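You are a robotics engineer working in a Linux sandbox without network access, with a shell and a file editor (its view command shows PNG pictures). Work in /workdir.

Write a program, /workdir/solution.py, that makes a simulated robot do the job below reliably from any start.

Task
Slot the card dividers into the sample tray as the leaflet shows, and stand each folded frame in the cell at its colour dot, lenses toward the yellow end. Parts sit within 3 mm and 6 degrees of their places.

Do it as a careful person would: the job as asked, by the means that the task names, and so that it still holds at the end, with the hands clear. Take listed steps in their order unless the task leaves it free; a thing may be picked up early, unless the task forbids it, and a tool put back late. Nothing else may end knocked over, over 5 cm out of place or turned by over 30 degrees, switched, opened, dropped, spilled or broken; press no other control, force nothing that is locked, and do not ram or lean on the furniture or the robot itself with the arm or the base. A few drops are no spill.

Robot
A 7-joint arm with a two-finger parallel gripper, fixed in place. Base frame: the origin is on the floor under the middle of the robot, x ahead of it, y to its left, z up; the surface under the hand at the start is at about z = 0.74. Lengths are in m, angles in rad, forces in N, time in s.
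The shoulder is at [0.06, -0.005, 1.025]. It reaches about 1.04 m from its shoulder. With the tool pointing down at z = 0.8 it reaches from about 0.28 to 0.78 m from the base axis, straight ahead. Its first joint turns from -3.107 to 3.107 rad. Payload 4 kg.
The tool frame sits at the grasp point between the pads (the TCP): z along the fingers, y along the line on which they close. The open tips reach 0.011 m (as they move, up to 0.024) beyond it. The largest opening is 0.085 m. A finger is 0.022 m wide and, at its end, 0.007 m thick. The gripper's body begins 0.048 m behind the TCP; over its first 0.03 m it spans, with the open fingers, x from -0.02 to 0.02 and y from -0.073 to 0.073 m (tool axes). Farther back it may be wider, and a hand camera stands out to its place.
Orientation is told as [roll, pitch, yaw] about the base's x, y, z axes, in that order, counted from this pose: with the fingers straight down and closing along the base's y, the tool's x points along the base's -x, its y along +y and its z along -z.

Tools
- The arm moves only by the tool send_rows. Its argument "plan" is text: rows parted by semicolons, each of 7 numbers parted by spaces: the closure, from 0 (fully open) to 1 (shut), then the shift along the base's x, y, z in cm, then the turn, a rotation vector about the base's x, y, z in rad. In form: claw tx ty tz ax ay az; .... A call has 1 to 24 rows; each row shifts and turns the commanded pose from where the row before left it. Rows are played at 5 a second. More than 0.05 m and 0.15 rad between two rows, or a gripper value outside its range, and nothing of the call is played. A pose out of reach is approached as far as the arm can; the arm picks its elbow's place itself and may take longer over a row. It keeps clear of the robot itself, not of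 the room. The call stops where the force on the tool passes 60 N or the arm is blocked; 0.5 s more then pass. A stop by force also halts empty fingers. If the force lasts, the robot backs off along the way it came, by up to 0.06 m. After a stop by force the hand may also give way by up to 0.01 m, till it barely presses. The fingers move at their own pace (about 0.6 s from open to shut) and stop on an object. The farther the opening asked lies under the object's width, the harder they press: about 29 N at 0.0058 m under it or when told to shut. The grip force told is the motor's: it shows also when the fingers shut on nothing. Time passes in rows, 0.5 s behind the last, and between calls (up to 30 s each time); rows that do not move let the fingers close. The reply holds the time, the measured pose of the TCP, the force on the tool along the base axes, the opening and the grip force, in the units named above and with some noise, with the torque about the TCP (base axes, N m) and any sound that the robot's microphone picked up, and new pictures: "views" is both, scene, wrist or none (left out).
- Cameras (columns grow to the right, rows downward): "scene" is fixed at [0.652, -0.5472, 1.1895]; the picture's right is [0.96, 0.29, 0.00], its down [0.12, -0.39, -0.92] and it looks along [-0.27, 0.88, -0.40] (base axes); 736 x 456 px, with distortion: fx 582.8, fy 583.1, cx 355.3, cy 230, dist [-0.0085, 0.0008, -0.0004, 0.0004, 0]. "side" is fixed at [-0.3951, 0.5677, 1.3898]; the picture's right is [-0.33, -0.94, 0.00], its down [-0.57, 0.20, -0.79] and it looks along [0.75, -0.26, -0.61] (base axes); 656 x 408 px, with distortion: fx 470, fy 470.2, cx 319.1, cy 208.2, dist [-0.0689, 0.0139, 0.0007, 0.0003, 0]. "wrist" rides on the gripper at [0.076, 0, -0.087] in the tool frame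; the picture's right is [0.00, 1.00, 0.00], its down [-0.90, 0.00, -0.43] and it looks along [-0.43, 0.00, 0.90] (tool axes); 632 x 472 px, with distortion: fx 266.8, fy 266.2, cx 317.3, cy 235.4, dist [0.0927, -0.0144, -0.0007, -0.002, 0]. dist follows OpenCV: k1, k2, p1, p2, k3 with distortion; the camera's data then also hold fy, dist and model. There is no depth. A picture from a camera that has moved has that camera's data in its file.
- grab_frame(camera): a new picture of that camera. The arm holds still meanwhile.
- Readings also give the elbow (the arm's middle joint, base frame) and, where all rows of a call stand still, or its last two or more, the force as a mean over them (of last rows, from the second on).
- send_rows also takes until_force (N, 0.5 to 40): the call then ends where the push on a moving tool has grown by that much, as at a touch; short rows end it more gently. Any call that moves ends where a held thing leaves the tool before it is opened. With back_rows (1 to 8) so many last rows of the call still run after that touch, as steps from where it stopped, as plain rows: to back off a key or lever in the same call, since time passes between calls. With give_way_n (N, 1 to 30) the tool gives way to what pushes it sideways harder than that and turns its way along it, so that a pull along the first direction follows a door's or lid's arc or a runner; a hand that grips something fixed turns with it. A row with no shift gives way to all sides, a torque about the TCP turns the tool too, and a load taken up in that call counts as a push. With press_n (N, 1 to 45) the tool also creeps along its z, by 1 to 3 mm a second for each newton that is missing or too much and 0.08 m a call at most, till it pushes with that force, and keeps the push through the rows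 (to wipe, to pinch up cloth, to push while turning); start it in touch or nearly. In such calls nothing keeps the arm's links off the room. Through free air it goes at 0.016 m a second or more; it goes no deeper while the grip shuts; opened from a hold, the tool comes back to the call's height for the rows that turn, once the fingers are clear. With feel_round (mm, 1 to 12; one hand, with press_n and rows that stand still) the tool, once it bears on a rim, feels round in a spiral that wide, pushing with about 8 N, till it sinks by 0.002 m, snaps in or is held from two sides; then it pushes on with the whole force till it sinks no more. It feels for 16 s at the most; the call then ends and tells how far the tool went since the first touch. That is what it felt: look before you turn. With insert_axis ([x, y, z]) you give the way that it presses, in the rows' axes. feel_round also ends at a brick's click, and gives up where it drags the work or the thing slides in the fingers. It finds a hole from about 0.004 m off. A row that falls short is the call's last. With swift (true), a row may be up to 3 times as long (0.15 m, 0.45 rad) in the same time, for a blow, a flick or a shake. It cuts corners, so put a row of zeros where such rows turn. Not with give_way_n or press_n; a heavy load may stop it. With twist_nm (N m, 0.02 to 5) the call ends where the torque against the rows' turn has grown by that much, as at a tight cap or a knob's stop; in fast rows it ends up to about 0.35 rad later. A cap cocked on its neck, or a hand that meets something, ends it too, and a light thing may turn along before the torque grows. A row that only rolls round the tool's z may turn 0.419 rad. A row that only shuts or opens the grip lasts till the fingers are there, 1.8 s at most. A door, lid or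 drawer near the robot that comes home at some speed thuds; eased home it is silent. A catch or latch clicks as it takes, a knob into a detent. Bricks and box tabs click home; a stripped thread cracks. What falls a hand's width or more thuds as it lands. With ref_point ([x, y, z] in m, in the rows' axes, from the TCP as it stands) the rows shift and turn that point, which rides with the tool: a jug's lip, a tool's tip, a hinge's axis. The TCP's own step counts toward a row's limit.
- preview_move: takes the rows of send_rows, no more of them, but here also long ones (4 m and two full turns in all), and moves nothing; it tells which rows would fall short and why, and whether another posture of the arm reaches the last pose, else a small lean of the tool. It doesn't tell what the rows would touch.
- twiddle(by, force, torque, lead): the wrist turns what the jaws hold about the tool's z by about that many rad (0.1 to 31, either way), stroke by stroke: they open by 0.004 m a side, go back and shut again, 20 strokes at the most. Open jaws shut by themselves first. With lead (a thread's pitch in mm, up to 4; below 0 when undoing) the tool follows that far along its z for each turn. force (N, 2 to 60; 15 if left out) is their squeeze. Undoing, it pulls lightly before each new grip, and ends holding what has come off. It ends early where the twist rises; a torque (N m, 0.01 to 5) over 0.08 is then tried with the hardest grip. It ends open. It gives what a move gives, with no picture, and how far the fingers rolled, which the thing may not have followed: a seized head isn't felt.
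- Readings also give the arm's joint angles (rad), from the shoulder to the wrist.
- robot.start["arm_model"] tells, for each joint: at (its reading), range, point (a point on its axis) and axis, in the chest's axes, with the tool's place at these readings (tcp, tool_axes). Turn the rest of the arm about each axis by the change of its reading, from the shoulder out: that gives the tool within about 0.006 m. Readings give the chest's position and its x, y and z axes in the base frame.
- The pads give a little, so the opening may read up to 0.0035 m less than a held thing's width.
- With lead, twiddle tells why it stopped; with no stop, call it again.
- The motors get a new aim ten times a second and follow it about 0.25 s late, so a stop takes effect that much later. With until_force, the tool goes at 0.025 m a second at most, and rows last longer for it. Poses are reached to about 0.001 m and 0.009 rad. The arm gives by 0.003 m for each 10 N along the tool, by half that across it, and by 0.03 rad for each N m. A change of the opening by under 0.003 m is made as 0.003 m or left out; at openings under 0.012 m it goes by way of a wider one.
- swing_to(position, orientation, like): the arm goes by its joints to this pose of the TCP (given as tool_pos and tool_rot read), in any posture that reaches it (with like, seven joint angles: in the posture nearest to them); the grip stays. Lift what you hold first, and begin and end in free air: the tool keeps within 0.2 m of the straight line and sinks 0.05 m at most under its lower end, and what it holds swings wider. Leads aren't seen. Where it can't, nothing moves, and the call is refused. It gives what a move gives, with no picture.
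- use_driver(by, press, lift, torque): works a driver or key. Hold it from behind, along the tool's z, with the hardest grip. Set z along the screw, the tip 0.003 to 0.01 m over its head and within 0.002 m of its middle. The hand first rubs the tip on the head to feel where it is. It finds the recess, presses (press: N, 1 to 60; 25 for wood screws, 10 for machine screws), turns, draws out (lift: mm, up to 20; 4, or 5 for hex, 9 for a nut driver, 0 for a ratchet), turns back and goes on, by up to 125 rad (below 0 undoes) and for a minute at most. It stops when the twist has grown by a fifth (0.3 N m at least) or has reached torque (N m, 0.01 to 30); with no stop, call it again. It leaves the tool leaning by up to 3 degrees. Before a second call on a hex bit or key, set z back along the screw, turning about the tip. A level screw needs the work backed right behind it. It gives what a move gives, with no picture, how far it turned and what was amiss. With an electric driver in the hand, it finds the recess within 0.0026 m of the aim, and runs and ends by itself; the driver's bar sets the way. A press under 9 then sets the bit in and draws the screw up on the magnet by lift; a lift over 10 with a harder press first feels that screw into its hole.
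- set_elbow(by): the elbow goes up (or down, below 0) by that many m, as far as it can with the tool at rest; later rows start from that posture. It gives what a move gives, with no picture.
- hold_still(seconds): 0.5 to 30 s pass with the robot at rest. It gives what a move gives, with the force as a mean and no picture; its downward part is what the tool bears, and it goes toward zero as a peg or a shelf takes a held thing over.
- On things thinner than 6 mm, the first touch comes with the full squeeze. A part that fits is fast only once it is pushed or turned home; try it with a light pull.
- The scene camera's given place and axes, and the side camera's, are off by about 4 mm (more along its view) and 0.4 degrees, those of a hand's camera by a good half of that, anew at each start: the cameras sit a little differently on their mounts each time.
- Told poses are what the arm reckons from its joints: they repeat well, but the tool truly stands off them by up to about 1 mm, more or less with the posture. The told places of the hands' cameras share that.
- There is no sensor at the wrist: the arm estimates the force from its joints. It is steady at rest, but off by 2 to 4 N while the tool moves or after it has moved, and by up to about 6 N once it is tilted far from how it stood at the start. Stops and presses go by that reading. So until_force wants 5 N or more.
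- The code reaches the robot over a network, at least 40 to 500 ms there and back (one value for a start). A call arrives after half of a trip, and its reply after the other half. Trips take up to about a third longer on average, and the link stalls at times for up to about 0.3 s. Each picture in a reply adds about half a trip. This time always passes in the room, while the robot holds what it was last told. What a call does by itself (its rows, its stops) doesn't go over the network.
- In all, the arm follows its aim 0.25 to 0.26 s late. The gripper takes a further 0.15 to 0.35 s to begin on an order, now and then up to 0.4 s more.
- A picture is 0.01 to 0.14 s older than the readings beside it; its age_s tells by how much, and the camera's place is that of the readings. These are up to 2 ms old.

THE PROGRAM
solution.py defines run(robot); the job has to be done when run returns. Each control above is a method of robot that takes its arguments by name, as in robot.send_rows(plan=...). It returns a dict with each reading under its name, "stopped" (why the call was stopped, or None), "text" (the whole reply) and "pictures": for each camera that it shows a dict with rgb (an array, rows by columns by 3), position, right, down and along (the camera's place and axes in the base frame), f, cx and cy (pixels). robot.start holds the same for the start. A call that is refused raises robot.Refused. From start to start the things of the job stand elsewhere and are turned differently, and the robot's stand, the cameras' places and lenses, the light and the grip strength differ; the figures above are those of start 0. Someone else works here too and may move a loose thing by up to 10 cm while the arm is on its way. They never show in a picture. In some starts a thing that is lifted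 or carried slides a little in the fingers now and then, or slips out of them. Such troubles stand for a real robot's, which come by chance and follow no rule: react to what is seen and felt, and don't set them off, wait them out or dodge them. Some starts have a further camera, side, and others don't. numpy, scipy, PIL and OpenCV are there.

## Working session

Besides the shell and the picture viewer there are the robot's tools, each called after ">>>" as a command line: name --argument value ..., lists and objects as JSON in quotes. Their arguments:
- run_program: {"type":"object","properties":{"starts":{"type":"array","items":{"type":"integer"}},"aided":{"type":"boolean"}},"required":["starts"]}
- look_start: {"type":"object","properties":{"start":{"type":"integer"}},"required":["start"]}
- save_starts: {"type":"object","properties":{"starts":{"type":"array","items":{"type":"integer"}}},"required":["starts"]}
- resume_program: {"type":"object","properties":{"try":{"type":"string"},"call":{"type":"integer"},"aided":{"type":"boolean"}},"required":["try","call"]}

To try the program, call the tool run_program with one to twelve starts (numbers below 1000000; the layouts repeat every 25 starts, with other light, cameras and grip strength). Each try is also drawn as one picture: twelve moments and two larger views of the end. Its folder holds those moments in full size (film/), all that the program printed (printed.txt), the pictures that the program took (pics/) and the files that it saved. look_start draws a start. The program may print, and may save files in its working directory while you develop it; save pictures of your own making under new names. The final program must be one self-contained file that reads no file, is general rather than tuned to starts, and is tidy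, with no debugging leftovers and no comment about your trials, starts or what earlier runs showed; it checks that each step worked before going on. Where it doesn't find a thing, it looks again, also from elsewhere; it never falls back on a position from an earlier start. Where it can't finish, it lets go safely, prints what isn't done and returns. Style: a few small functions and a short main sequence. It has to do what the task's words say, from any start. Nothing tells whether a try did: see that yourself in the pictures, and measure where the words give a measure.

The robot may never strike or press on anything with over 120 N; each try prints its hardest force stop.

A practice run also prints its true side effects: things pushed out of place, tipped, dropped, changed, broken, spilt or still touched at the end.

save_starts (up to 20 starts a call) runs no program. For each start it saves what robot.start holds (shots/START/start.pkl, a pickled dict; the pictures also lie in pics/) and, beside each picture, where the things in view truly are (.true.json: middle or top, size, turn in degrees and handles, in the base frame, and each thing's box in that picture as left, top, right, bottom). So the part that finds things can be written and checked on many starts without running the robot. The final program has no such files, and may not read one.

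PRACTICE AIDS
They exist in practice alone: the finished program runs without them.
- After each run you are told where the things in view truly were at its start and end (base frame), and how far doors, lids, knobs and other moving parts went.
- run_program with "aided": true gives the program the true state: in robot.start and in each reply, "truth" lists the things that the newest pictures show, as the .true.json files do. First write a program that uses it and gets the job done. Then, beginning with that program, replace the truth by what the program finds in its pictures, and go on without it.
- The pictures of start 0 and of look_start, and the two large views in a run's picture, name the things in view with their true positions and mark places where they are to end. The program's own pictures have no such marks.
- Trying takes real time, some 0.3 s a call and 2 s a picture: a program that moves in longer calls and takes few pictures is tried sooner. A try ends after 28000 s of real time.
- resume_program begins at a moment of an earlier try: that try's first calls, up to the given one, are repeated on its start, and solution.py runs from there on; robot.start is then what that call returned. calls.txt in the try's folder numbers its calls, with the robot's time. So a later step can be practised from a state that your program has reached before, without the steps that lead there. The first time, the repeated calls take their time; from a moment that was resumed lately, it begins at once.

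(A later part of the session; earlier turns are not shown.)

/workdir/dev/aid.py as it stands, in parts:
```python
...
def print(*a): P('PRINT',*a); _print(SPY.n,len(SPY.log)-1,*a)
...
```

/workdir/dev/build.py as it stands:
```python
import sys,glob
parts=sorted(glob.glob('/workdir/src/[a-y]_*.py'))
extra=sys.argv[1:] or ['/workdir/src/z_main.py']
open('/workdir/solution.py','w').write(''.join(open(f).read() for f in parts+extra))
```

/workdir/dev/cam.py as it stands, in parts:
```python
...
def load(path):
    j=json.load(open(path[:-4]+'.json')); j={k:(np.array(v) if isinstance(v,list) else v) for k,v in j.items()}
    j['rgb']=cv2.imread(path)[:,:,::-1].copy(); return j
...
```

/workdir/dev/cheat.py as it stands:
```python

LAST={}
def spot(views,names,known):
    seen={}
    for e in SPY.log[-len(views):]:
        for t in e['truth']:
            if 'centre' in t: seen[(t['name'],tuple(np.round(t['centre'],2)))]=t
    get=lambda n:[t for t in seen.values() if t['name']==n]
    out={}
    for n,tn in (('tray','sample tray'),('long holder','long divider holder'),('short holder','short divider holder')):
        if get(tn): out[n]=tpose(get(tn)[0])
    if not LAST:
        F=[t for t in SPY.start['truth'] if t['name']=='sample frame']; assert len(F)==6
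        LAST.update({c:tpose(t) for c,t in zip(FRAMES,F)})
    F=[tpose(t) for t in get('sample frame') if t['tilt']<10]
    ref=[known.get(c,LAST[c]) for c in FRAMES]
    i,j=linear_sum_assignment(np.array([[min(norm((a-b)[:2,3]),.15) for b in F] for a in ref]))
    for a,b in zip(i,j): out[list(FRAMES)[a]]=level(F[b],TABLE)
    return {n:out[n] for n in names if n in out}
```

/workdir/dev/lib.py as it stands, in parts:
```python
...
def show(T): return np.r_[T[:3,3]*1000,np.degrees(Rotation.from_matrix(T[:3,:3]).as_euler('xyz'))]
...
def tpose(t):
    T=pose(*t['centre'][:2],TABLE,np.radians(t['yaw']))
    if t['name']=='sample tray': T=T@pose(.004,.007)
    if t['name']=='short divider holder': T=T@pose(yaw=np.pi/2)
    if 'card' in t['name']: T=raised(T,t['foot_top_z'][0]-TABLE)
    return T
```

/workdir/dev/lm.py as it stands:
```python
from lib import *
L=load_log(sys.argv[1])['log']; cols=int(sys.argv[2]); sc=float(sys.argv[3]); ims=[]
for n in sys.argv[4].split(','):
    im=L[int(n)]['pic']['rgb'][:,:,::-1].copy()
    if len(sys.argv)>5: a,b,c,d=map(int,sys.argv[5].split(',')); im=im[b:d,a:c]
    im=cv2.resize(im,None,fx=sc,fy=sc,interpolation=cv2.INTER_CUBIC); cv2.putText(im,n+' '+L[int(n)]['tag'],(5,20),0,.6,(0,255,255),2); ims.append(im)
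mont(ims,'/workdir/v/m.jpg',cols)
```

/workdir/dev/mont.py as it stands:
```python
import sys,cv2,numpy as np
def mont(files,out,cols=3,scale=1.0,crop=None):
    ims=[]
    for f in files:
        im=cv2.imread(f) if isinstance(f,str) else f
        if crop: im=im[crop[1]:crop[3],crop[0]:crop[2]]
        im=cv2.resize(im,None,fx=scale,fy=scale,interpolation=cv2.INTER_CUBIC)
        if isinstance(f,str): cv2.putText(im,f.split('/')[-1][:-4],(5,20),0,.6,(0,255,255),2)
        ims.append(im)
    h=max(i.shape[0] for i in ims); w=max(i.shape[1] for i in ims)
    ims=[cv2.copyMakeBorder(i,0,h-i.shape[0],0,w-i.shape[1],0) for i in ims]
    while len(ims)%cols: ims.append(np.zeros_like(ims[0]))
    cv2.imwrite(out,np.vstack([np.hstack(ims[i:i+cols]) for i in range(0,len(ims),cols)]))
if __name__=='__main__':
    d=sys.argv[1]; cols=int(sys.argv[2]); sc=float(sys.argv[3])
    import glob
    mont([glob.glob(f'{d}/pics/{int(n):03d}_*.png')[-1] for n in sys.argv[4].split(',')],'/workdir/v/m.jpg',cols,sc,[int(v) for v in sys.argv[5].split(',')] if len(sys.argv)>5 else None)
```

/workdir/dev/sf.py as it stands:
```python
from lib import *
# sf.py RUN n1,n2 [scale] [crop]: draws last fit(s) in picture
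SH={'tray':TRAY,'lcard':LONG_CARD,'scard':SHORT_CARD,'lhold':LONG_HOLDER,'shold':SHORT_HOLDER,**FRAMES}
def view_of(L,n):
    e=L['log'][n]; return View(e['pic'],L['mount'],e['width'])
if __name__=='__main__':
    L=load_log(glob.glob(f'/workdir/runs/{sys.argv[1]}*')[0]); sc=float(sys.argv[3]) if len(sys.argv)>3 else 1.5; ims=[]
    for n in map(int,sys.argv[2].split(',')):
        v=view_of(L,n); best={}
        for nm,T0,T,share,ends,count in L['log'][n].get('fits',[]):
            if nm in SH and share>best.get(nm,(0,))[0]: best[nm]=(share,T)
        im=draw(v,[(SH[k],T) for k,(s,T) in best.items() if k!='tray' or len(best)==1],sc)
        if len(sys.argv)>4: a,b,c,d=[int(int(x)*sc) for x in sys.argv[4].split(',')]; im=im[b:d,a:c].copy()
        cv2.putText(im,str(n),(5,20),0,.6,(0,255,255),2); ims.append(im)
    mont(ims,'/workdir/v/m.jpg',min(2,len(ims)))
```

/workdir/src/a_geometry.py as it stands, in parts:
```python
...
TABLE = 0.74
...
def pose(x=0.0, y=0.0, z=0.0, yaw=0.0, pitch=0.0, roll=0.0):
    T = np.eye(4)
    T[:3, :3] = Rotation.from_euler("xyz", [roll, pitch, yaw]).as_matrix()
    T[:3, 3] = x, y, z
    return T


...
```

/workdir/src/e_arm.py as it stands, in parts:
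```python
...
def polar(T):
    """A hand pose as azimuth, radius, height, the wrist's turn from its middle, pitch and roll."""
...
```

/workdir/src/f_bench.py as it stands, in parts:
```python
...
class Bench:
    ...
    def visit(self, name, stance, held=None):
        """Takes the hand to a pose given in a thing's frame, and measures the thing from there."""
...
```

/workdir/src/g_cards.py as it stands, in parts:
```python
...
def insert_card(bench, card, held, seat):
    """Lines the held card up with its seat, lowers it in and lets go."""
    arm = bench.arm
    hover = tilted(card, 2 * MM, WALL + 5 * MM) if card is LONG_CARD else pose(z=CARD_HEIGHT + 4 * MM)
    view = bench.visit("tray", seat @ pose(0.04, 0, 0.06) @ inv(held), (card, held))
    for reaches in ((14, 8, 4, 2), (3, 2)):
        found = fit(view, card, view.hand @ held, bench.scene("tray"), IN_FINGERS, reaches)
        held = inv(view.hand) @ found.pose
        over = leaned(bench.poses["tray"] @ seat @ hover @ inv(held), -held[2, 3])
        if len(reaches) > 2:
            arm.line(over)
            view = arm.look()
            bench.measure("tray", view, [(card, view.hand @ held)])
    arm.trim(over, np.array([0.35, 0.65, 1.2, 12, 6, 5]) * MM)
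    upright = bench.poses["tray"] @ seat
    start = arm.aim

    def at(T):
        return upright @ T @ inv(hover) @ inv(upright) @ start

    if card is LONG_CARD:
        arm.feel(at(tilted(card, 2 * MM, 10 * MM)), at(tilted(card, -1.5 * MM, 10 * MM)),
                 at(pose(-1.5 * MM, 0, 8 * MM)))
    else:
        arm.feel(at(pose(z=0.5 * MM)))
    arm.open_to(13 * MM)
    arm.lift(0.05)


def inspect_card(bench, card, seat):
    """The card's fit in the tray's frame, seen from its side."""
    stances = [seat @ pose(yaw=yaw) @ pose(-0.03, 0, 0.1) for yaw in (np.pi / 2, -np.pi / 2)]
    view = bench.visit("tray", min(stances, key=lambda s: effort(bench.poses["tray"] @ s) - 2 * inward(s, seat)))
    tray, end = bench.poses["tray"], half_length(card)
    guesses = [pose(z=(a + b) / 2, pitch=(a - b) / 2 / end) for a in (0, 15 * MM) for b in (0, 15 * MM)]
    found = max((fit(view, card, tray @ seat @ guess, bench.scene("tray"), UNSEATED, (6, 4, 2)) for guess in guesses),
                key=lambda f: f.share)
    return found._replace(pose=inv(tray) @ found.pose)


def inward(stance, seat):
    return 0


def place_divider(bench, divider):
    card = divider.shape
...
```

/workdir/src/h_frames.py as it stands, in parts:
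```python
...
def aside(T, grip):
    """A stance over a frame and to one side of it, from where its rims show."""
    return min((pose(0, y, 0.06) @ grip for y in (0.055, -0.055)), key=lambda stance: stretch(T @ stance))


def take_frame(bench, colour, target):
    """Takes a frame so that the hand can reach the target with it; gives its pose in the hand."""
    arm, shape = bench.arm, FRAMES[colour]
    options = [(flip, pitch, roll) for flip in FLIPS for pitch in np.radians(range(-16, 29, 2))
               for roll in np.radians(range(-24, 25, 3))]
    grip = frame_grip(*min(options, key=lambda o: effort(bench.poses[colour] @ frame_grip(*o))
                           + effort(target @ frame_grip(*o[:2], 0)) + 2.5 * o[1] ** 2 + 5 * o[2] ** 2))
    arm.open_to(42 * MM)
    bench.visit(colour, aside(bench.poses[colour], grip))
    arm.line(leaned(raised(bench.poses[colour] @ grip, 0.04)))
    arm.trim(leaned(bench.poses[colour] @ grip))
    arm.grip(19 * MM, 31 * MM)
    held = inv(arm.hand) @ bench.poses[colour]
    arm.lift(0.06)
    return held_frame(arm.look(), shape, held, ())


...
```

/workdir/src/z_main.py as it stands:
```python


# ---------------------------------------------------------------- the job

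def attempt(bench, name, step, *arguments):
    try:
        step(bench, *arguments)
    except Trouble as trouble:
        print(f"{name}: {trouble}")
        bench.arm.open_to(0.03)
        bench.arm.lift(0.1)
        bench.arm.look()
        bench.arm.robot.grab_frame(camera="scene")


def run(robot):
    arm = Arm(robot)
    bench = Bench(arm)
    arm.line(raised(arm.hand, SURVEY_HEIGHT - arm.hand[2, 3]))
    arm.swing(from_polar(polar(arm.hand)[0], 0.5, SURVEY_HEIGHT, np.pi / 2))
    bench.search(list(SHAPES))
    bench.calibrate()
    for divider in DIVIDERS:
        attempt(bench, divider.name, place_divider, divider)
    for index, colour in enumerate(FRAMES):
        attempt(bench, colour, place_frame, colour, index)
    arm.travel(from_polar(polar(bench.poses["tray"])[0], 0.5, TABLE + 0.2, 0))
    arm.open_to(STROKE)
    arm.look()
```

>>> run_program --starts '[1,2,3,6,19,20]' --aided true

```text
start 1: the program ran to its end; ended at 411 s after 280 calls; force stops 0; side effects: none; picture: runs/010_start1/film.png
truly, at the start (base frame, m): sample tray middle [0.499, 0.384, 0.75], turned -58.0 degrees; long card divider middle [0.298, 0.269, 0.758], turned -39.0 degrees; long card divider middle [0.322, 0.299, 0.758], turned -39.0 degrees; short card divider middle [0.215, 0.669, 0.758], turned 79.0 degrees; short card divider middle [0.25, 0.662, 0.758], turned 79.0 degrees; short card divider middle [0.285, 0.655, 0.758], turned 79.0 degrees; short card divider middle [0.32, 0.648, 0.758], turned 79.0 degrees; short card divider middle [0.356, 0.64, 0.758], turned 79.0 degrees; sample frame middle [0.713, 0.211, 0.761], turned -137.0 degrees; sample frame middle [0.533, 0.103, 0.761], turned 53.0 degrees; sample frame middle [0.823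, 0.147, 0.761], turned 117.0 degrees; sample frame middle [0.767, 0.07, 0.761], turned -29.0 degrees; sample frame middle [0.687, 0.271, 0.761], turned 34.0 degrees; sample frame middle [0.619, 0.075, 0.761], turned -130.0 degrees; long divider holder middle [0.31, 0.284, 0.746], turned -39.0 degrees; left temple middle [0.519, 0.109, 0.766], turned to 8.0 degrees (shut 8.0, open 90.0)
truly, at the end (base frame, m): sample tray middle [0.5, 0.384, 0.75], turned -58.0 degrees; long card divider middle [0.444, 0.345, 0.758], turned -58.0 degrees; long card divider middle [0.57, 0.424, 0.758], turned -58.0 degrees; short card divider middle [0.454, 0.469, 0.758], turned 32.0 degrees; short card divider middle [0.481, 0.427, 0.758], turned 32.0 degrees; short card divider middle [0.507, 0.384, 0.758], turned 32.0 degrees; short card divider middle [0.533, 0.343, 0.758], turned 32.0 degrees; short card divider middle [0.559, 0.301, 0.758], turned 32.0 degrees; sample frame middle [0.44, 0.496, 0.765], turned -148.0 degrees; sample frame middle [0.465, 0.454, 0.765], turned -148.0 degrees; sample frame middle [0.49, 0.412, 0.765], turned -148.0 degrees; sample frame middle [0.517, 0.37, 0.765], turned -147.0 degrees; sample frame middle [0.543, 0.327, 0.765], turned -148.0 degrees; sample frame middle [0.569, 0.284, 0.765], turned -148.0 degrees; right temple middle [0.516, 0.364, 0.77], turned to 0.0 degrees (shut 0.0, open 90.0); right temple middle [0.489, 0.405, 0.77], turned to 0.0 degrees (shut 0.0, open 90.0)
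truly, parts that move: left temple turns from 8 (shut) to 90 (open) degrees: 8 at the start, 8 to 8 on the way, 8 at the end; right temple turns from 0 (shut) to 90 (open) degrees: 0 at the start, 0 to 0 on the way, 0 at the end; right temple turns from 0 (shut) to 90 (open) degrees: 0 at the start, 0 to 0 on the way, 0 at the end; right temple turns from 0 (shut) to 90 (open) degrees: 0 at the start, 0 to 0 on the way, 0 at the end; left temple turns from 8 (shut) to 90 (open) degrees: 8 at the start, 8 to 8 on the way, 8 at the end; left temple turns from 8 (shut) to 90 (open) degrees: 8 at the start, 8 to 8 on the way, 8 at the end; right temple turns from 0 (shut) to 90 (open) degrees: 0 at the start, 0 to 0 on the way, 0 at the end; right temple turns from 0 (shut) to 90 (open) degrees: 0 at the start, 0 to 0 on the way, 0 at the end
inserts 7 pics 72 calls 280 time 410.2

start 2: the program ran to its end; ended at 404 s after 292 calls; force stops 0; side effects: none; picture: runs/010_start2/film.png
truly, at the start (base frame, m): sample tray middle [0.563, 0.392, 0.75], turned -43.0 degrees; long card divider middle [0.399, 0.269, 0.758], turned -50.0 degrees; long card divider middle [0.428, 0.293, 0.758], turned -50.0 degrees; short card divider middle [0.288, 0.642, 0.758], turned 41.0 degrees; short card divider middle [0.312, 0.615, 0.758], turned 41.0 degrees; short card divider middle [0.336, 0.588, 0.758], turned 41.0 degrees; short card divider middle [0.36, 0.561, 0.758], turned 41.0 degrees; short card divider middle [0.383, 0.534, 0.758], turned 41.0 degrees; sample frame middle [0.792, 0.233, 0.761], turned -151.0 degrees; sample frame middle [0.622, 0.151, 0.761], turned -135.0 degrees; sample frame middle [0.876, 0.084, 0.761], turned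 61.0 degrees; sample frame middle [0.73, 0.019, 0.761], turned 171.0 degrees; sample frame middle [0.747, 0.289, 0.761], turned 62.0 degrees; sample frame middle [0.66, 0.089, 0.761], turned -129.0 degrees; right temple middle [0.623, 0.145, 0.766], turned to 0.0 degrees (shut 0.0, open 90.0); left temple middle [0.635, 0.143, 0.766], turned to 8.0 degrees (shut 8.0, open 90.0)
truly, at the end (base frame, m): sample tray middle [0.563, 0.391, 0.75], turned -43.0 degrees; long card divider middle [0.519, 0.339, 0.758], turned -43.0 degrees; long card divider middle [0.62, 0.448, 0.758], turned -43.0 degrees; short card divider middle [0.497, 0.461, 0.758], turned 47.0 degrees; short card divider middle [0.533, 0.427, 0.758], turned 47.0 degrees; short card divider middle [0.57, 0.394, 0.758], turned 47.0 degrees; short card divider middle [0.606, 0.36, 0.758], turned 47.0 degrees; short card divider middle [0.642, 0.326, 0.758], turned 47.0 degrees; sample frame middle [0.474, 0.482, 0.765], turned -133.0 degrees; sample frame middle [0.511, 0.449, 0.765], turned -133.0 degrees; sample frame middle [0.547, 0.414, 0.765], turned -133.0 degrees; sample frame middle [0.584, 0.381, 0.765], turned -133.0 degrees; sample frame middle [0.619, 0.348, 0.765], turned -132.0 degrees; sample frame middle [0.655, 0.313, 0.765], turned -133.0 degrees; long divider holder middle [0.413, 0.28, 0.746], turned -50.0 degrees; right temple middle [0.548, 0.408, 0.77], turned to 0.0 degrees (shut 0.0, open 90.0)
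truly, parts that move: right temple turns from 0 (shut) to 90 (open) degrees: 0 at the start, 0 to 0 on the way, 0 at the end; left temple turns from 8 (shut) to 90 (open) degrees: 8 at the start, 8 to 8 on the way, 8 at the end; left temple turns from 8 (shut) to 90 (open) degrees: 8 at the start, 8 to 8 on the way, 8 at the end; left temple turns from 8 (shut) to 90 (open) degrees: 8 at the start, 8 to 8 on the way, 8 at the end; left temple turns from 8 (shut) to 90 (open) degrees: 8 at the start, 8 to 8 on the way, 8 at the end; left temple turns from 8 (shut) to 90 (open) degrees: 8 at the start, 8 to 8 on the way, 8 at the end
inserts 7 pics 72 calls 292 time 404.2

start 3: the program ran to its end; ended at 526 s after 300 calls; force stops 0; side effects: none; picture: runs/010_start3/film.png
truly, at the start (base frame, m): sample tray middle [0.49, 0.379, 0.75], turned -59.0 degrees; long card divider middle [0.338, 0.23, 0.758], turned -43.0 degrees; long card divider middle [0.364, 0.257, 0.758], turned -43.0 degrees; short card divider middle [0.23, 0.65, 0.758], turned 13.0 degrees; short card divider middle [0.239, 0.615, 0.758], turned 13.0 degrees; short card divider middle [0.247, 0.58, 0.758], turned 13.0 degrees; short card divider middle [0.255, 0.545, 0.758], turned 13.0 degrees; short card divider middle [0.264, 0.51, 0.758], turned 13.0 degrees; sample frame middle [0.756, 0.172, 0.761], turned 41.0 degrees; sample frame middle [0.557, 0.075, 0.761], turned 50.0 degrees; sample frame middle [0.806, 0.067, 0.761], turned -29.0 degrees; sample frame middle [0.693, 0.003, 0.761], turned -151.0 degrees; sample frame middle [0.712, 0.294, 0.761], turned 35.0 degrees; sample frame middle [0.626, 0.029, 0.761], turned -144.0 degrees; right temple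 middle [0.626, 0.023, 0.766], turned to 0.0 degrees (shut 0.0, open 90.0); left temple middle [0.637, 0.019, 0.766], turned to 8.0 degrees (shut 8.0, open 90.0)
truly, at the end (base frame, m): sample tray middle [0.49, 0.379, 0.75], turned -59.0 degrees; long card divider middle [0.433, 0.341, 0.758], turned -59.0 degrees; long card divider middle [0.561, 0.418, 0.758], turned -59.0 degrees; short card divider middle [0.446, 0.464, 0.758], turned 31.0 degrees; short card divider middle [0.471, 0.422, 0.758], turned 31.0 degrees; short card divider middle [0.497, 0.379, 0.758], turned 31.0 degrees; short card divider middle [0.522, 0.336, 0.758], turned 31.0 degrees; short card divider middle [0.548, 0.294, 0.758], turned 31.0 degrees; sample frame middle [0.431, 0.492, 0.765], turned -148.0 degrees; sample frame middle [0.456, 0.45, 0.765], turned -149.0 degrees; sample frame middle [0.481, 0.406, 0.765], turned -149.0 degrees; sample frame middle [0.507, 0.364, 0.765], turned -149.0 degrees; sample frame middle [0.533, 0.321, 0.765], turned -149.0 degrees; sample frame middle [0.558, 0.279, 0.765], turned -149.0 degrees; right temple middle [0.506, 0.357, 0.77], turned to 0.0 degrees (shut 0.0, open 90.0); left temple middle [0.517, 0.353, 0.77], turned to 8.0 degrees (shut 8.0, open 90.0)
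truly, parts that move: right temple turns from 0 (shut) to 90 (open) degrees: 0 at the start, 0 to 0.1 on the way, 0 at the end; left temple turns from 8 (shut) to 90 (open) degrees: 8 at the start, 8 to 8 on the way, 8 at the end; right temple turns from 0 (shut) to 90 (open) degrees: 0 at the start, 0 to 0 on the way, 0 at the end; right temple turns from 0 (shut) to 90 (open) degrees: 0 at the start, 0 to 0 on the way, 0 at the end
inserts 7 pics 72 calls 300 time 524.9

start 6: the program crashed; ended at 50 s after 28 calls; force stops 0; side effects: none; picture: runs/010_start6/film.png
truly, at the start (base frame, m): sample tray middle [0.447, 0.312, 0.75], turned -43.0 degrees; long card divider middle [0.278, 0.175, 0.758], turned -40.0 degrees; long card divider middle [0.302, 0.204, 0.758], turned -40.0 degrees; short card divider middle [0.176, 0.561, 0.758], turned 54.0 degrees; short card divider middle [0.205, 0.54, 0.758], turned 54.0 degrees; short card divider middle [0.234, 0.519, 0.758], turned 54.0 degrees; short card divider middle [0.264, 0.498, 0.758], turned 54.0 degrees; short card divider middle [0.293, 0.477, 0.758], turned 54.0 degrees; sample frame middle [0.619, 0.082, 0.761], turned -133.0 degrees; sample frame middle [0.517, 0.104, 0.761], turned 37.0 degrees; sample frame middle [0.915, 0.129, 0.761], turned -33.0 degrees; sample frame middle [0.71, -0.033, 0.761], turned -113.0 degrees; sample frame middle [0.677, 0.228, 0.761], turned 24.0 degrees; sample frame middle [0.671, 0.032, 0.761], turned 39.0 degrees; right temple middle [0.517, 0.11, 0.766], turned to 0.0 degrees (shut 0.0, open 90.0); left temple middle [0.505, 0.114, 0.766], turned to 8.0 degrees (shut 8.0, open 90.0)
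truly, at the end (base frame, m): sample tray middle [0.447, 0.312, 0.75], turned -43.0 degrees; long card divider middle [0.278, 0.175, 0.758], turned -40.0 degrees; long card divider middle [0.302, 0.204, 0.758], turned -40.0 degrees; short card divider middle [0.176, 0.561, 0.758], turned 54.0 degrees; short card divider middle [0.205, 0.54, 0.758], turned 54.0 degrees; short card divider middle [0.234, 0.519, 0.758], turned 54.0 degrees; short card divider middle [0.264, 0.498, 0.758], turned 54.0 degrees; short card divider middle [0.293, 0.477, 0.758], turned 54.0 degrees; sample frame middle [0.619, 0.082, 0.761], turned -133.0 degrees; sample frame middle [0.517, 0.104, 0.761], turned 37.0 degrees; sample frame middle [0.915, 0.129, 0.761], turned -33.0 degrees; sample frame middle [0.71, -0.033, 0.761], turned -113.0 degrees; sample frame middle [0.677, 0.228, 0.761], turned 24.0 degrees; sample frame middle [0.671, 0.032, 0.761], turned 39.0 degrees; leaflet middle [0.543, 0.534, 0.873], turned -47.0 degrees; left temple middle [0.505, 0.114, 0.766], turned to 8.0 degrees (shut 8.0, open 90.0)
truly, parts that move: right temple turns from 0 (shut) to 90 (open) degrees: 0 at the start, 0 to 0 on the way, 0 at the end; left temple turns from 8 (shut) to 90 (open) degrees: 8 at the start, 8 to 8 on the way, 8 at the end; right temple turns from 0 (shut) to 90 (open) degrees: 0 at the start, 0 to 0 on the way, 0 at the end; right temple turns from 0 (shut) to 90 (open) degrees: 0 at the start, 0 to 0 on the way, 0 at the end
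inserts 0 pics 12 calls 28 time 50.2
Traceback (most recent call last):
  File "solution.py", line 977, in run
    try: _run(SPY)
         ~~~~^^^^^
  File "solution.py", line 903, in run
    attempt(bench, divider.name, place_divider, divider)
    ~~~~~~~^^^^^^^^^^^^^^^^^^^^^^^^^^^^^^^^^^^^^^^^^^^^^
  File "solution.py", line 886, in attempt
    step(bench, *arguments)
    ~~~~^^^^^^^^^^^^^^^^^^^
  File "solution.py", line 800, in place_divider
    held, seat = take_card(bench, divider)
                 ~~~~~~~~~^^^^^^^^^^^^^^^^
  File "solution.py", line 729, in take_card
    slot, grip, seat, _ = min(options, key=lambda o: effort(raised(bench.poses[holder] @ o[0] @ o[1], 0.02))
                          ~~~^^^^^^^^^^^^^^^^^^^^^^^^^^^^^^^^^^^^^^^^^^^^^^^^^^^^^^^^^^^^^^^^^^^^^^^^^^^^^^^
  File "solution.py", line 729, in <lambda>
    slot, grip, seat, _ = min(options, key=lambda o: effort(raised(bench.poses[holder] @ o[0] @ o[1], 0.02))
                                                                   ~~~~~~~~~~~^^^^^^^^
KeyError: 'long holder'

start 19: the program crashed; ended at 198 s after 115 calls; force stops 0; side effects: none; picture: runs/010_start19/film.png
truly, at the start (base frame, m): sample tray middle [0.587, 0.464, 0.75], turned -54.0 degrees; long card divider middle [0.433, 0.307, 0.758], turned -38.0 degrees; long card divider middle [0.457, 0.337, 0.758], turned -38.0 degrees; short card divider middle [0.255, 0.672, 0.758], turned 43.0 degrees; short card divider middle [0.28, 0.646, 0.758], turned 43.0 degrees; short card divider middle [0.304, 0.62, 0.758], turned 43.0 degrees; short card divider middle [0.329, 0.593, 0.758], turned 43.0 degrees; short card divider middle [0.354, 0.567, 0.758], turned 43.0 degrees; sample frame middle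 [0.744, 0.315, 0.761], turned -122.0 degrees; sample frame middle [0.629, 0.189, 0.761], turned 46.0 degrees; sample frame middle [0.892, 0.14, 0.761], turned -24.0 degrees; sample frame middle [0.746, -0.006, 0.761], turned -35.0 degrees; sample frame middle [0.779, 0.247, 0.761], turned 36.0 degrees; sample frame middle [0.68, 0.128, 0.761], turned 67.0 degrees; left temple middle [0.616, 0.197, 0.766], turned to 8.0 degrees (shut 8.0, open 90.0); long divider holder middle [0.445, 0.322, 0.746], turned -38.0 degrees
truly, at the end (base frame, m): sample tray middle [0.587, 0.464, 0.75], turned -54.0 degrees; long card divider middle [0.534, 0.421, 0.758], turned -54.0 degrees; long card divider middle [0.654, 0.509, 0.758], turned -54.0 degrees; short card divider middle [0.255, 0.672, 0.758], turned 43.0 degrees; short card divider middle [0.28, 0.646, 0.758], turned 43.0 degrees; short card divider middle [0.304, 0.62, 0.758], turned 43.0 degrees; short card divider middle [0.329, 0.593, 0.758], turned 43.0 degrees; short card divider middle [0.354, 0.567, 0.758], turned 43.0 degrees; sample frame middle [0.744, 0.315, 0.761], turned -122.0 degrees; sample frame middle [0.629, 0.189, 0.761], turned 46.0 degrees; sample frame middle [0.892, 0.14, 0.761], turned -24.0 degrees; sample frame middle [0.746, -0.006, 0.761], turned -35.0 degrees; sample frame middle [0.779, 0.247, 0.761], turned 36.0 degrees; sample frame middle [0.68, 0.128, 0.761], turned 67.0 degrees; long divider holder middle [0.444, 0.321, 0.746], turned -38.0 degrees; right temple middle [0.746, 0.309, 0.766], turned to 0.0 degrees (shut 0.0, open 90.0)
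truly, parts that move: left temple turns from 8 (shut) to 90 (open) degrees: 8 at the start, 8 to 8 on the way, 8 at the end; right temple turns from 0 (shut) to 90 (open) degrees: 0 at the start, 0 to 0 on the way, 0 at the end
37 14 SEARCH ['tray'] 0
60 24 SEARCH ['tray'] 1
inserts 2 pics 42 calls 115 time 198.0
Traceback (most recent call last):
  File "solution.py", line 977, in run
    try: _run(SPY)
         ~~~~^^^^^
  File "solution.py", line 903, in run
    attempt(bench, divider.name, place_divider, divider)
    ~~~~~~~^^^^^^^^^^^^^^^^^^^^^^^^^^^^^^^^^^^^^^^^^^^^^
  File "solution.py", line 886, in attempt
    step(bench, *arguments)
    ~~~~^^^^^^^^^^^^^^^^^^^
  File "solution.py", line 800, in place_divider
    held, seat = take_card(bench, divider)
                 ~~~~~~~~~^^^^^^^^^^^^^^^^
  File "solution.py", line 729, in take_card
    slot, grip, seat, _ = min(options, key=lambda o: effort(raised(bench.poses[holder] @ o[0] @ o[1], 0.02))
                          ~~~^^^^^^^^^^^^^^^^^^^^^^^^^^^^^^^^^^^^^^^^^^^^^^^^^^^^^^^^^^^^^^^^^^^^^^^^^^^^^^^
  File "solution.py", line 729, in <lambda>
    slot, grip, seat, _ = min(options, key=lambda o: effort(raised(bench.poses[holder] @ o[0] @ o[1], 0.02))
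                                                                   ~~~~~~~~~~~^^^^^^^^
KeyError: 'short holder'

start 20: the program ran to its end; ended at 468 s after 272 calls; force stops 0; side effects: none; picture: runs/010_start20/film.png
truly, at the start (base frame, m): sample tray middle [0.559, 0.306, 0.75], turned -42.0 degrees; long card divider middle [0.33, 0.179, 0.758], turned -46.0 degrees; long card divider middle [0.357, 0.205, 0.758], turned -46.0 degrees; short card divider middle [0.232, 0.553, 0.758], turned 77.0 degrees; short card divider middle [0.268, 0.545, 0.758], turned 77.0 degrees; short card divider middle [0.303, 0.536, 0.758], turned 77.0 degrees; short card divider middle [0.338, 0.528, 0.758], turned 77.0 degrees; short card divider middle [0.373, 0.52, 0.758], turned 77.0 degrees; sample frame middle [0.754, 0.055, 0.761], turned -136.0 degrees; sample frame middle [0.571, 0.02, 0.761], turned -153.0 degrees; sample frame middle [0.875, 0.216, 0.761], turned -150.0 degrees; sample frame middle [0.807, -0.092, 0.761], turned -106.0 degrees; sample frame middle [0.789, 0.261, 0.761], turned 43.0 degrees; sample frame middle [0.63, -0.008, 0.761], turned -130.0 degrees; left temple middle [0.581, 0.008, 0.766], turned to 8.0 degrees (shut 8.0, open 90.0); right temple middle [0.57, 0.014, 0.766], turned to 0.0 degrees (shut 0.0, open 90.0)
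truly, at the end (base frame, m): sample tray middle [0.56, 0.306, 0.75], turned -42.0 degrees; long card divider middle [0.517, 0.253, 0.758], turned -42.0 degrees; long card divider middle [0.615, 0.364, 0.758], turned -42.0 degrees; short card divider middle [0.492, 0.374, 0.758], turned 48.0 degrees; short card divider middle [0.529, 0.341, 0.758], turned 48.0 degrees; short card divider middle [0.566, 0.308, 0.758], turned 48.0 degrees; short card divider middle [0.337, 0.528, 0.758], turned 77.0 degrees; short card divider middle [0.64, 0.242, 0.758], turned 48.0 degrees; sample frame middle [0.47, 0.396, 0.765], turned -131.0 degrees; sample frame middle [0.507, 0.363, 0.765], turned -132.0 degrees; sample frame middle [0.542, 0.329, 0.765], turned -132.0 degrees; sample frame middle [0.58, 0.296, 0.765], turned -131.0 degrees; sample frame middle [0.615, 0.261, 0.765], turned -131.0 degrees; sample frame middle [0.655, 0.23, 0.765], turned -132.0 degrees; right temple middle [0.543, 0.323, 0.77], turned to 0.0 degrees (shut 0.0, open 90.0); left temple middle [0.555, 0.321, 0.77], turned to 8.0 degrees (shut 8.0, open 90.0)
truly, parts that move: left temple turns from 8 (shut) to 90 (open) degrees: 8 at the start, 8 to 8 on the way, 8 at the end; right temple turns from 0 (shut) to 90 (open) degrees: 0 at the start, 0 to 0.1 on the way, 0 at the end; left temple turns from 8 (shut) to 90 (open) degrees: 8 at the start, 8 to 8 on the way, 8 at the end; left temple turns from 8 (shut) to 90 (open) degrees: 8 at the start, 8 to 8 on the way, 8 at the end; right temple turns from 0 (shut) to 90 (open) degrees: 0 at the start, 0 to 0 on the way, 0 at the end; right temple turns from 0 (shut) to 90 (open) degrees: 0 at the start, 0 to 0 on the way, 0 at the end
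139 38 short divider 4: it slipped out of the fingers
247 65 pink: it is not at its place
inserts 7 pics 73 calls 272 time 467.0
```

```bash
cd /workdir; grep -n "PRINT" -B3 -A1 runs/010_start20/log.txt | cut -c1-200; echo; sed -n 1,22p runs/010_start19/log.txt | cut -c1-170; cat > dev/tl.py <<'E'
from lib import *
# leaflet and other things, relative to tray and robot
for r in sorted(sum([glob.glob(f'/workdir/runs/{a}*') for a in sys.argv[1:]],[])):
    L=pickle.load(open(r+'/log.pkl','rb')); T=L['truth']
    tray=tpose([t for t in T if t['name']=='sample tray'][0]); out=r[14:]+' tray %.2f '%polar(tray)[1]
    for t in T:
        if not any(k in t['name'] for k in ('card','frame','tray','holder','temple','ball')):
            G=tpose(t); p=polar(G); out+=' | %s az %.0f r %.2f intray %s'%(t['name'],np.degrees(p[0]),p[1],show(inv(tray)@G)[[0,1,5]].round())
    print(out)
E
cd dev; python3 tl.py 009 010; python3 lm.py ../runs/010_start6 5 .5 0,1,2,3,4,5,6,7,8,9
```

```text
73-137 38 take_card/pinch_card/grip/open_to z 40.1 F [-0.3, 0.4, 0.3] w 2.3 None 
74-138 38 INSERT scard [49.7  0. ]
75-139 38 insert_card/insert_card/visit/travel z 120.4 F [-0.3, 0.1, 0.6] w 0.0 stopped in row 4: the held thing left the tool; the commanded pose is now the measured one 
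76:139 38 PRINT short divider 4: it slipped out of the fingers
77-146 41 take_card/visit shold 1.00 1.00 130 d [ 0.14 -0.07  0.43  0.02  0.01  0.02] true -1.4 -0.8 -0.4 yaw 0.0 tilt 0
--
138-243 64 place_frame/feel z 52.2 F [-0.6, 0.4, 2.6] w 23.5 stopped in row 10: the force on the tool changed by as much as was asked; the commanded pose now lies on the r 
139-247 65 place_frame/visit tray 0.93 0.84 542 d [ 0.19 -0.02  0.4  -0.02 -0.04  0.03] true 0.9 -0.3 -0.4 yaw -0.4 tilt 0
140-247 65 place_frame pink 0.51 0.80 130 d [ 3.33 -0.01 -0.33  0.02  0.01 -1.18] true 1.0 0.7 0.3 yaw 1.8 tilt 0
141:247 65 PRINT pink: it is not at its place
142-255 68 place_frame/take_frame/visit green 0.66 0.80 213 d [-1.17 -0.66  0.01 -0.04 -0.01 -0.63] true 1.2 0.7 -0.0 yaw 0.6 tilt 0

30 12 take_card/visit lhold 1.00 1.00 127 d [ 0.12 -0.43  0.35 -0.01 -0.03 -0.15] true -0.1 0.4 -0.4 yaw 0.2 tilt 0
32 13 take_card lcard 0.95 1.00 190 d [ 0.38  0.18  0.07 -0.    0.01  0.02] true -0.4 -0.8 -0.1 yaw 0.1 tilt 0
34 13 take_card/pinch_card/grip/open_to z 39.6 F [1.3, -0.6, 1.8] w 2.6 None 
35 13 INSERT lcard [ 0. 75.]
37 14 insert_card/insert_card/visit tray 0.92 0.00 97 d [ 0.92 -0.93  0.6  -0.07 -0.01  0.1 ] true 0.1 1.4 -0.6 yaw -0.1 tilt 0
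37 14 PRINT SEARCH ['tray'] 0
60 24 insert_card/insert_card/visit tray 0.94 0.00 93 d [-0.34 -1.45  0.71 -0.07  0.    0.11] true 0.3 1.4 -0.7 yaw -0.1 tilt 0
60 24 PRINT SEARCH ['tray'] 1
82 34 insert_card/insert_card/visit tray 0.94 0.50 100 d [-3.04 -1.15  0.7  -0.07 -0.    0.07] true 3.0 1.2 -0.7 yaw -0.1 tilt 0
82 34 insert_card/insert_card lcard 0.92 1.00 114 d [ 0.12  0.23  0.13 -0.    0.07 -0.14] true -1.1 4.3 -0.8 yaw -0.2 tilt 14
84 35 insert_card/insert_card tray 0.74 0.47 90 d [ 2.08 -0.68  0.61 -0.04  0.   -0.07] true 1.0 1.8 -0.6 yaw -0.0 tilt 0
84 35 insert_card/insert_card lcard 0.92 1.00 57 d [ 0.02  0.16  0.   -0.    0.    0.15] true -1.1 2.6 -4.3 yaw 0.5 tilt 11
88 35 insert_card/insert_card/feel z 51.4 F [-2.5, 1.5, 7.0] w 2.6 None 
93 36 inspect_card/visit tray 0.65 0.92 187 d [ 0.44 -1.19  0.69 -0.05 -0.02  0.03] true 0.5 3.0 -0.7 yaw -0.0 tilt 0
93 36 inspect_card lcard 0.89 1.00 264 d [ 0.19 -1.49  0.98  0.24  0.1  -0.03] true 0.3 -0.2 -1.0 yaw 0.0 tilt 0
93 36 inspect_card lcard 0.74 0.50 208 d [-1.42 -0.28 -4.68  3.93  1.62  0.51] true 1.6 -1.6 -2.7 yaw -0.6 tilt 0
93 36 inspect_card lcard 0.68 0.50 172 d [ 0.7  -1.03 -5.82  1.56 -2.54 -0.16] true 0.1 -0.7 -1.6 yaw 0.1 tilt 0
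93 36 inspect_card lcard 0.06 0.00 16 d [ 0.18 -1.51 -1.11  0.62 -0.1   0.01] true 0.3 -0.3 -13.9 yaw -0.0 tilt 0
97 37 take_card/visit lhold 1.00 1.00 124 d [-0.29 -0.49  0.33  0.01 -0.03 -0.05] true 0.8 0.1 -0.3 yaw 0.2 tilt 0
99 38 take_card lcard 0.99 1.00 201 d [ 0.07  0.04  0.07 -0.    0.01 -0.05] true -0.7 0.0 -0.1 yaw 0.3 tilt 0
101 38 take_card/pinch_card/grip/open_to z 39.6 F [0.3, 0.2, 0.5] w 2.6 None 
102 38 INSERT lcard [  0. -75.]
009_start0 tray 0.54  | leaflet az 47 r 0.82 intray [ 14. 280.   2.] | odds tin az 92 r 0.46 intray [-323. -208.  -38.]
010_start1 tray 0.59  | odds tin az 82 r 0.50 intray [-298. -261.   10.] | leaflet az 35 r 0.88 intray [ 36. 298.  18.]
010_start19 tray 0.71  | odds tin az 71 r 0.51 intray [-226. -289.   19.] | leaflet az 38 r 0.96 intray [ 27. 256.  13.]
010_start2 tray 0.64  | odds tin az 73 r 0.52 intray [-329. -167.  -18.] | leaflet az 39 r 0.92 intray [ 18. 280. -15.]
010_start20 tray 0.59  | leaflet az 42 r 0.86 intray [-79. 287.  -3.]
010_start3 tray 0.58  | odds tin az 72 r 0.40 intray [-166. -268.   32.]
010_start6 tray 0.50  | odds tin az 81 r 0.38 intray [-290. -182.   27.] | leaflet az 48 r 0.72 intray [-85. 221.  -4.]
```

View /workdir/v/m.jpg

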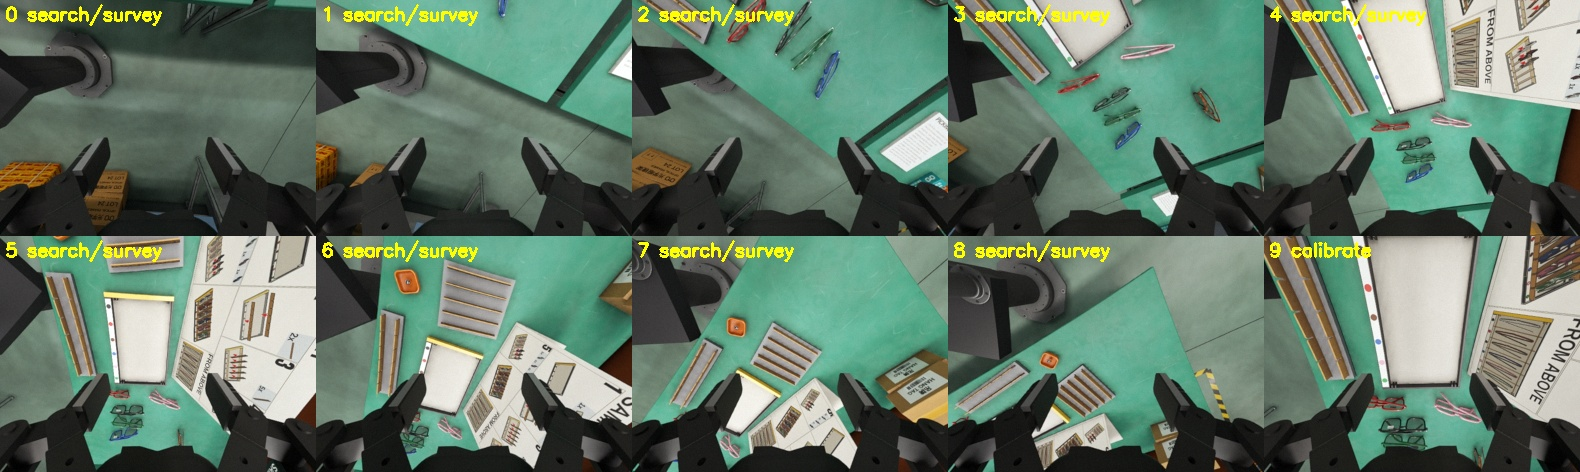

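```bash
cd /workdir/dev; python3 sf.py 010_start19 14,35 1.2; cp ../v/m.jpg ../v/a.jpg; python3 sf.py 010_start20 64,65 1.2;  python3 -c "
from mont import mont
mont(['/workdir/v/a.jpg','/workdir/v/m.jpg'],'/workdir/v/m.jpg',1)"; sed -n 128,140p ../runs/010_start20/log.txt | cut -c1-170
```

```text
226 60 place_frame/feel z 49.6 F [-0.8, -0.7, 7.9] w 23.9 None 
230 61 place_frame/visit tray 0.75 0.72 159 d [ 0.12  0.17  0.34  0.03 -0.01 -0.07] true 0.8 0.4 -0.3 yaw -0.3 tilt 0
230 61 place_frame blue 0.85 0.40 291 d [ 0.09  0.35 -0.12 -0.11 -0.02  0.41] true 0.7 0.4 0.1 yaw 0.3 tilt 0
233 62 place_frame/take_frame/visit pink 0.85 0.67 218 d [ 0.08 -0.18 -0.06  0.01  0.    0.25] true -0.1 0.2 0.1 yaw -0.3 tilt 0
236 62 place_frame/take_frame/grip/open_to z 47.9 F [0.5, 1.2, 1.6] w 23.9 None 
238 63 place_frame/take_frame/held_frame pink 0.90 0.67 273 d [-1.11 -0.78  0.79 -1.03  2.63  0.86] true 0.4 -0.2 -1.3 yaw -0.1 tilt 2
238 63 place_frame/take_frame/held_frame pink 0.91 0.67 274 d [-1.09  0.87  0.57  1.97  2.5   1.  ] true 0.4 -0.2 -1.4 yaw -0.1 tilt 2
241 64 place_frame/visit tray 0.97 0.88 415 d [-0.34  0.68  0.41 -0.09  0.02  0.02] true 1.1 -0.3 -0.4 yaw -0.3 tilt 0
241 64 place_frame/held_frame pink 0.77 0.50 261 d [-4.52 -0.16 -0.43 -1.19 -1.78  4.45] true 4.5 1.0 -3.8 yaw 0.2 tilt 3
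241 64 place_frame/held_frame pink 0.77 0.50 262 d [-4.54  1.06 -0.61  0.95 -1.93  4.39] true 4.5 1.0 -3.8 yaw 0.2 tilt 3
243 64 place_frame/feel z 52.2 F [-0.6, 0.4, 2.6] w 23.5 stopped in row 10: the force on the tool changed by as much as was asked; the commanded pose now lies on the r 
247 65 place_frame/visit tray 0.93 0.84 542 d [ 0.19 -0.02  0.4  -0.02 -0.04  0.03] true 0.9 -0.3 -0.4 yaw -0.4 tilt 0
247 65 place_frame pink 0.51 0.80 130 d [ 3.33 -0.01 -0.33  0.02  0.01 -1.18] true 1.0 0.7 0.3 yaw 1.8 tilt 0
```

View /workdir/v/m.jpg

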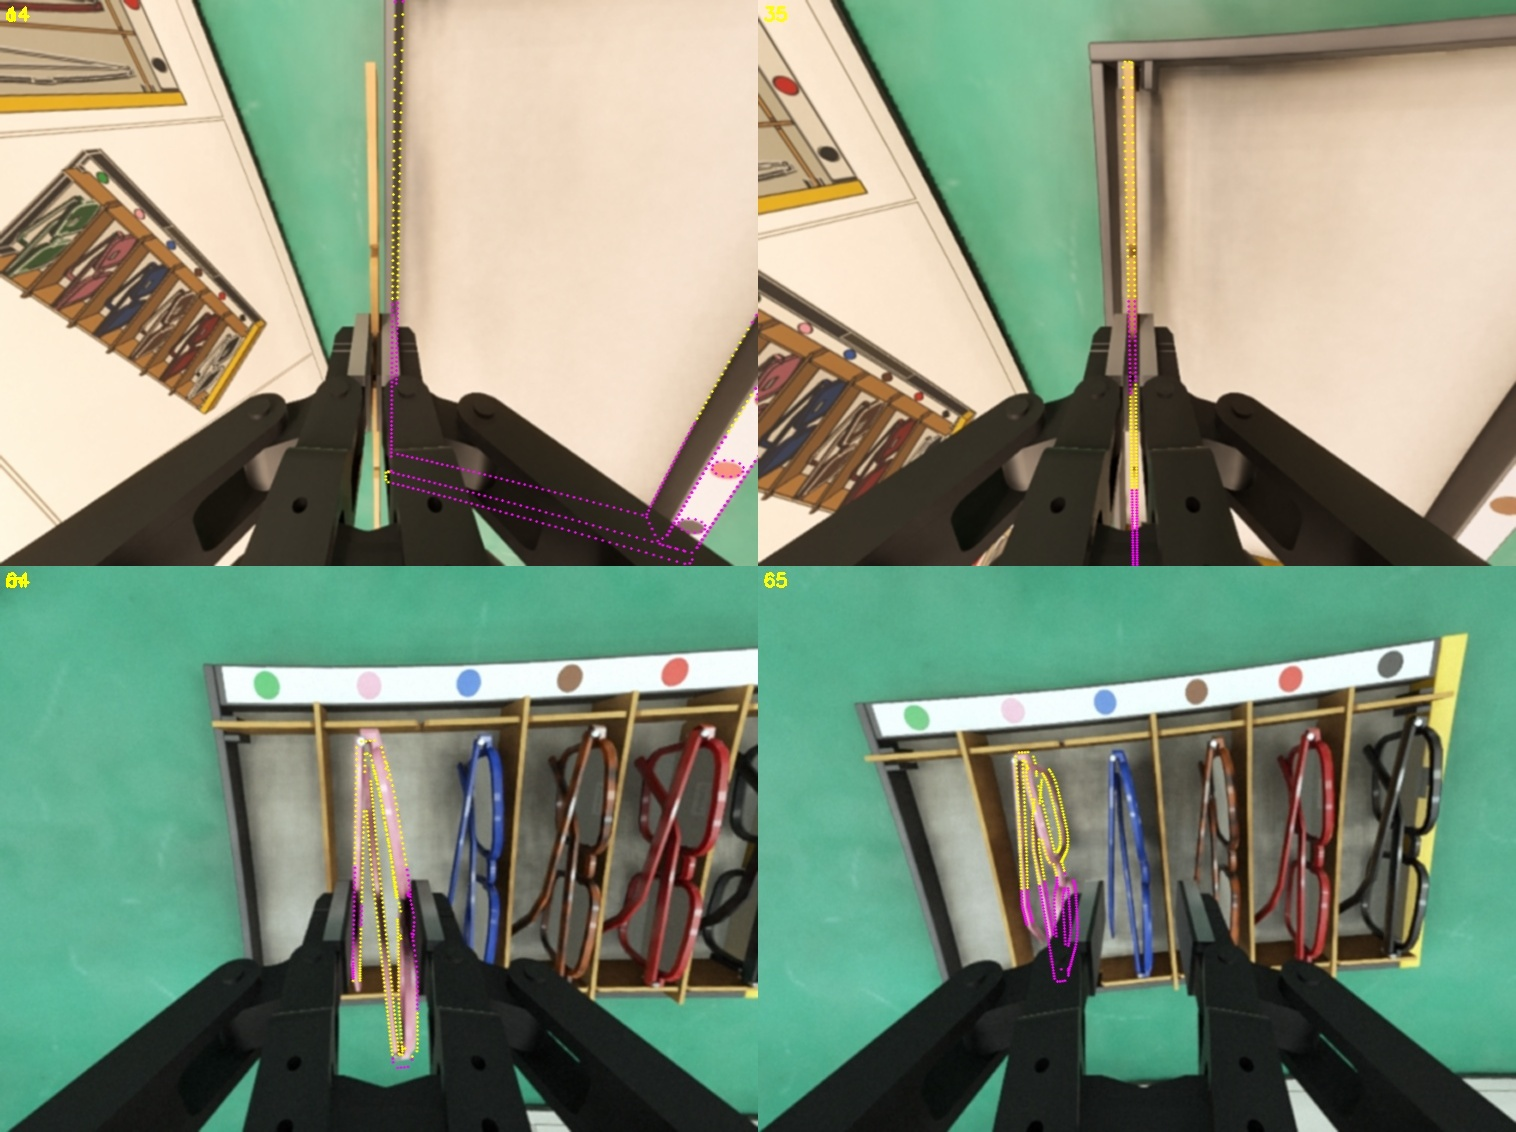

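```bash
cd /workdir; python3 - <<'E'
p='src/g_cards.py'; s=open(p).read()
s=s.replace('''seat @ pose(0.04, 0, 0.06) @ inv(held), (card, held))''','''pose(0, -0.7 * seat[1, 3]) @ seat @ pose(0.022, 0, 0.06) @ inv(held), (card, held))''')
s=s.replace("pose(-0.03, 0, 0.1) for yaw","pose(z=0.1) for yaw")
s=s.replace(" - 2 * inward(s, seat)))","))").replace('''def inward(stance, seat):
    return 0


''','')
open(p,'w').write(s)
p='src/h_frames.py'; s=open(p).read()
s=s.replace("return min((pose(0, y, 0.06) @ grip for","return min((pose(0, y, 0.06) @ grip @ pose(0.03) for")
s=s.replace('''    bench.visit(colour, aside(bench.poses[colour], grip))
''','''    bench.visit(colour, aside(bench.poses[colour], grip))
''')
open(p,'w').write(s)
p='dev/cheat.py'; s=open(p).read()
s=s.replace('''    if not LAST:''','''    for n in ('long','short'):
        c=[t for t in SPY.start['truth'] if t['name']==n+' card divider']
        if n+' holder' not in out and c: out[n+' holder']=pose(*np.mean([t['centre'][:2] for t in c],0),TABLE,np.radians(c[0]['yaw']))
    if not LAST:''')
open(p,'w').write(s)
E
python3 dev/build.py src/z_main.py dev/aid.py dev/cheat.py; python3 -c "import solution"
```

```text
(no output)
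```

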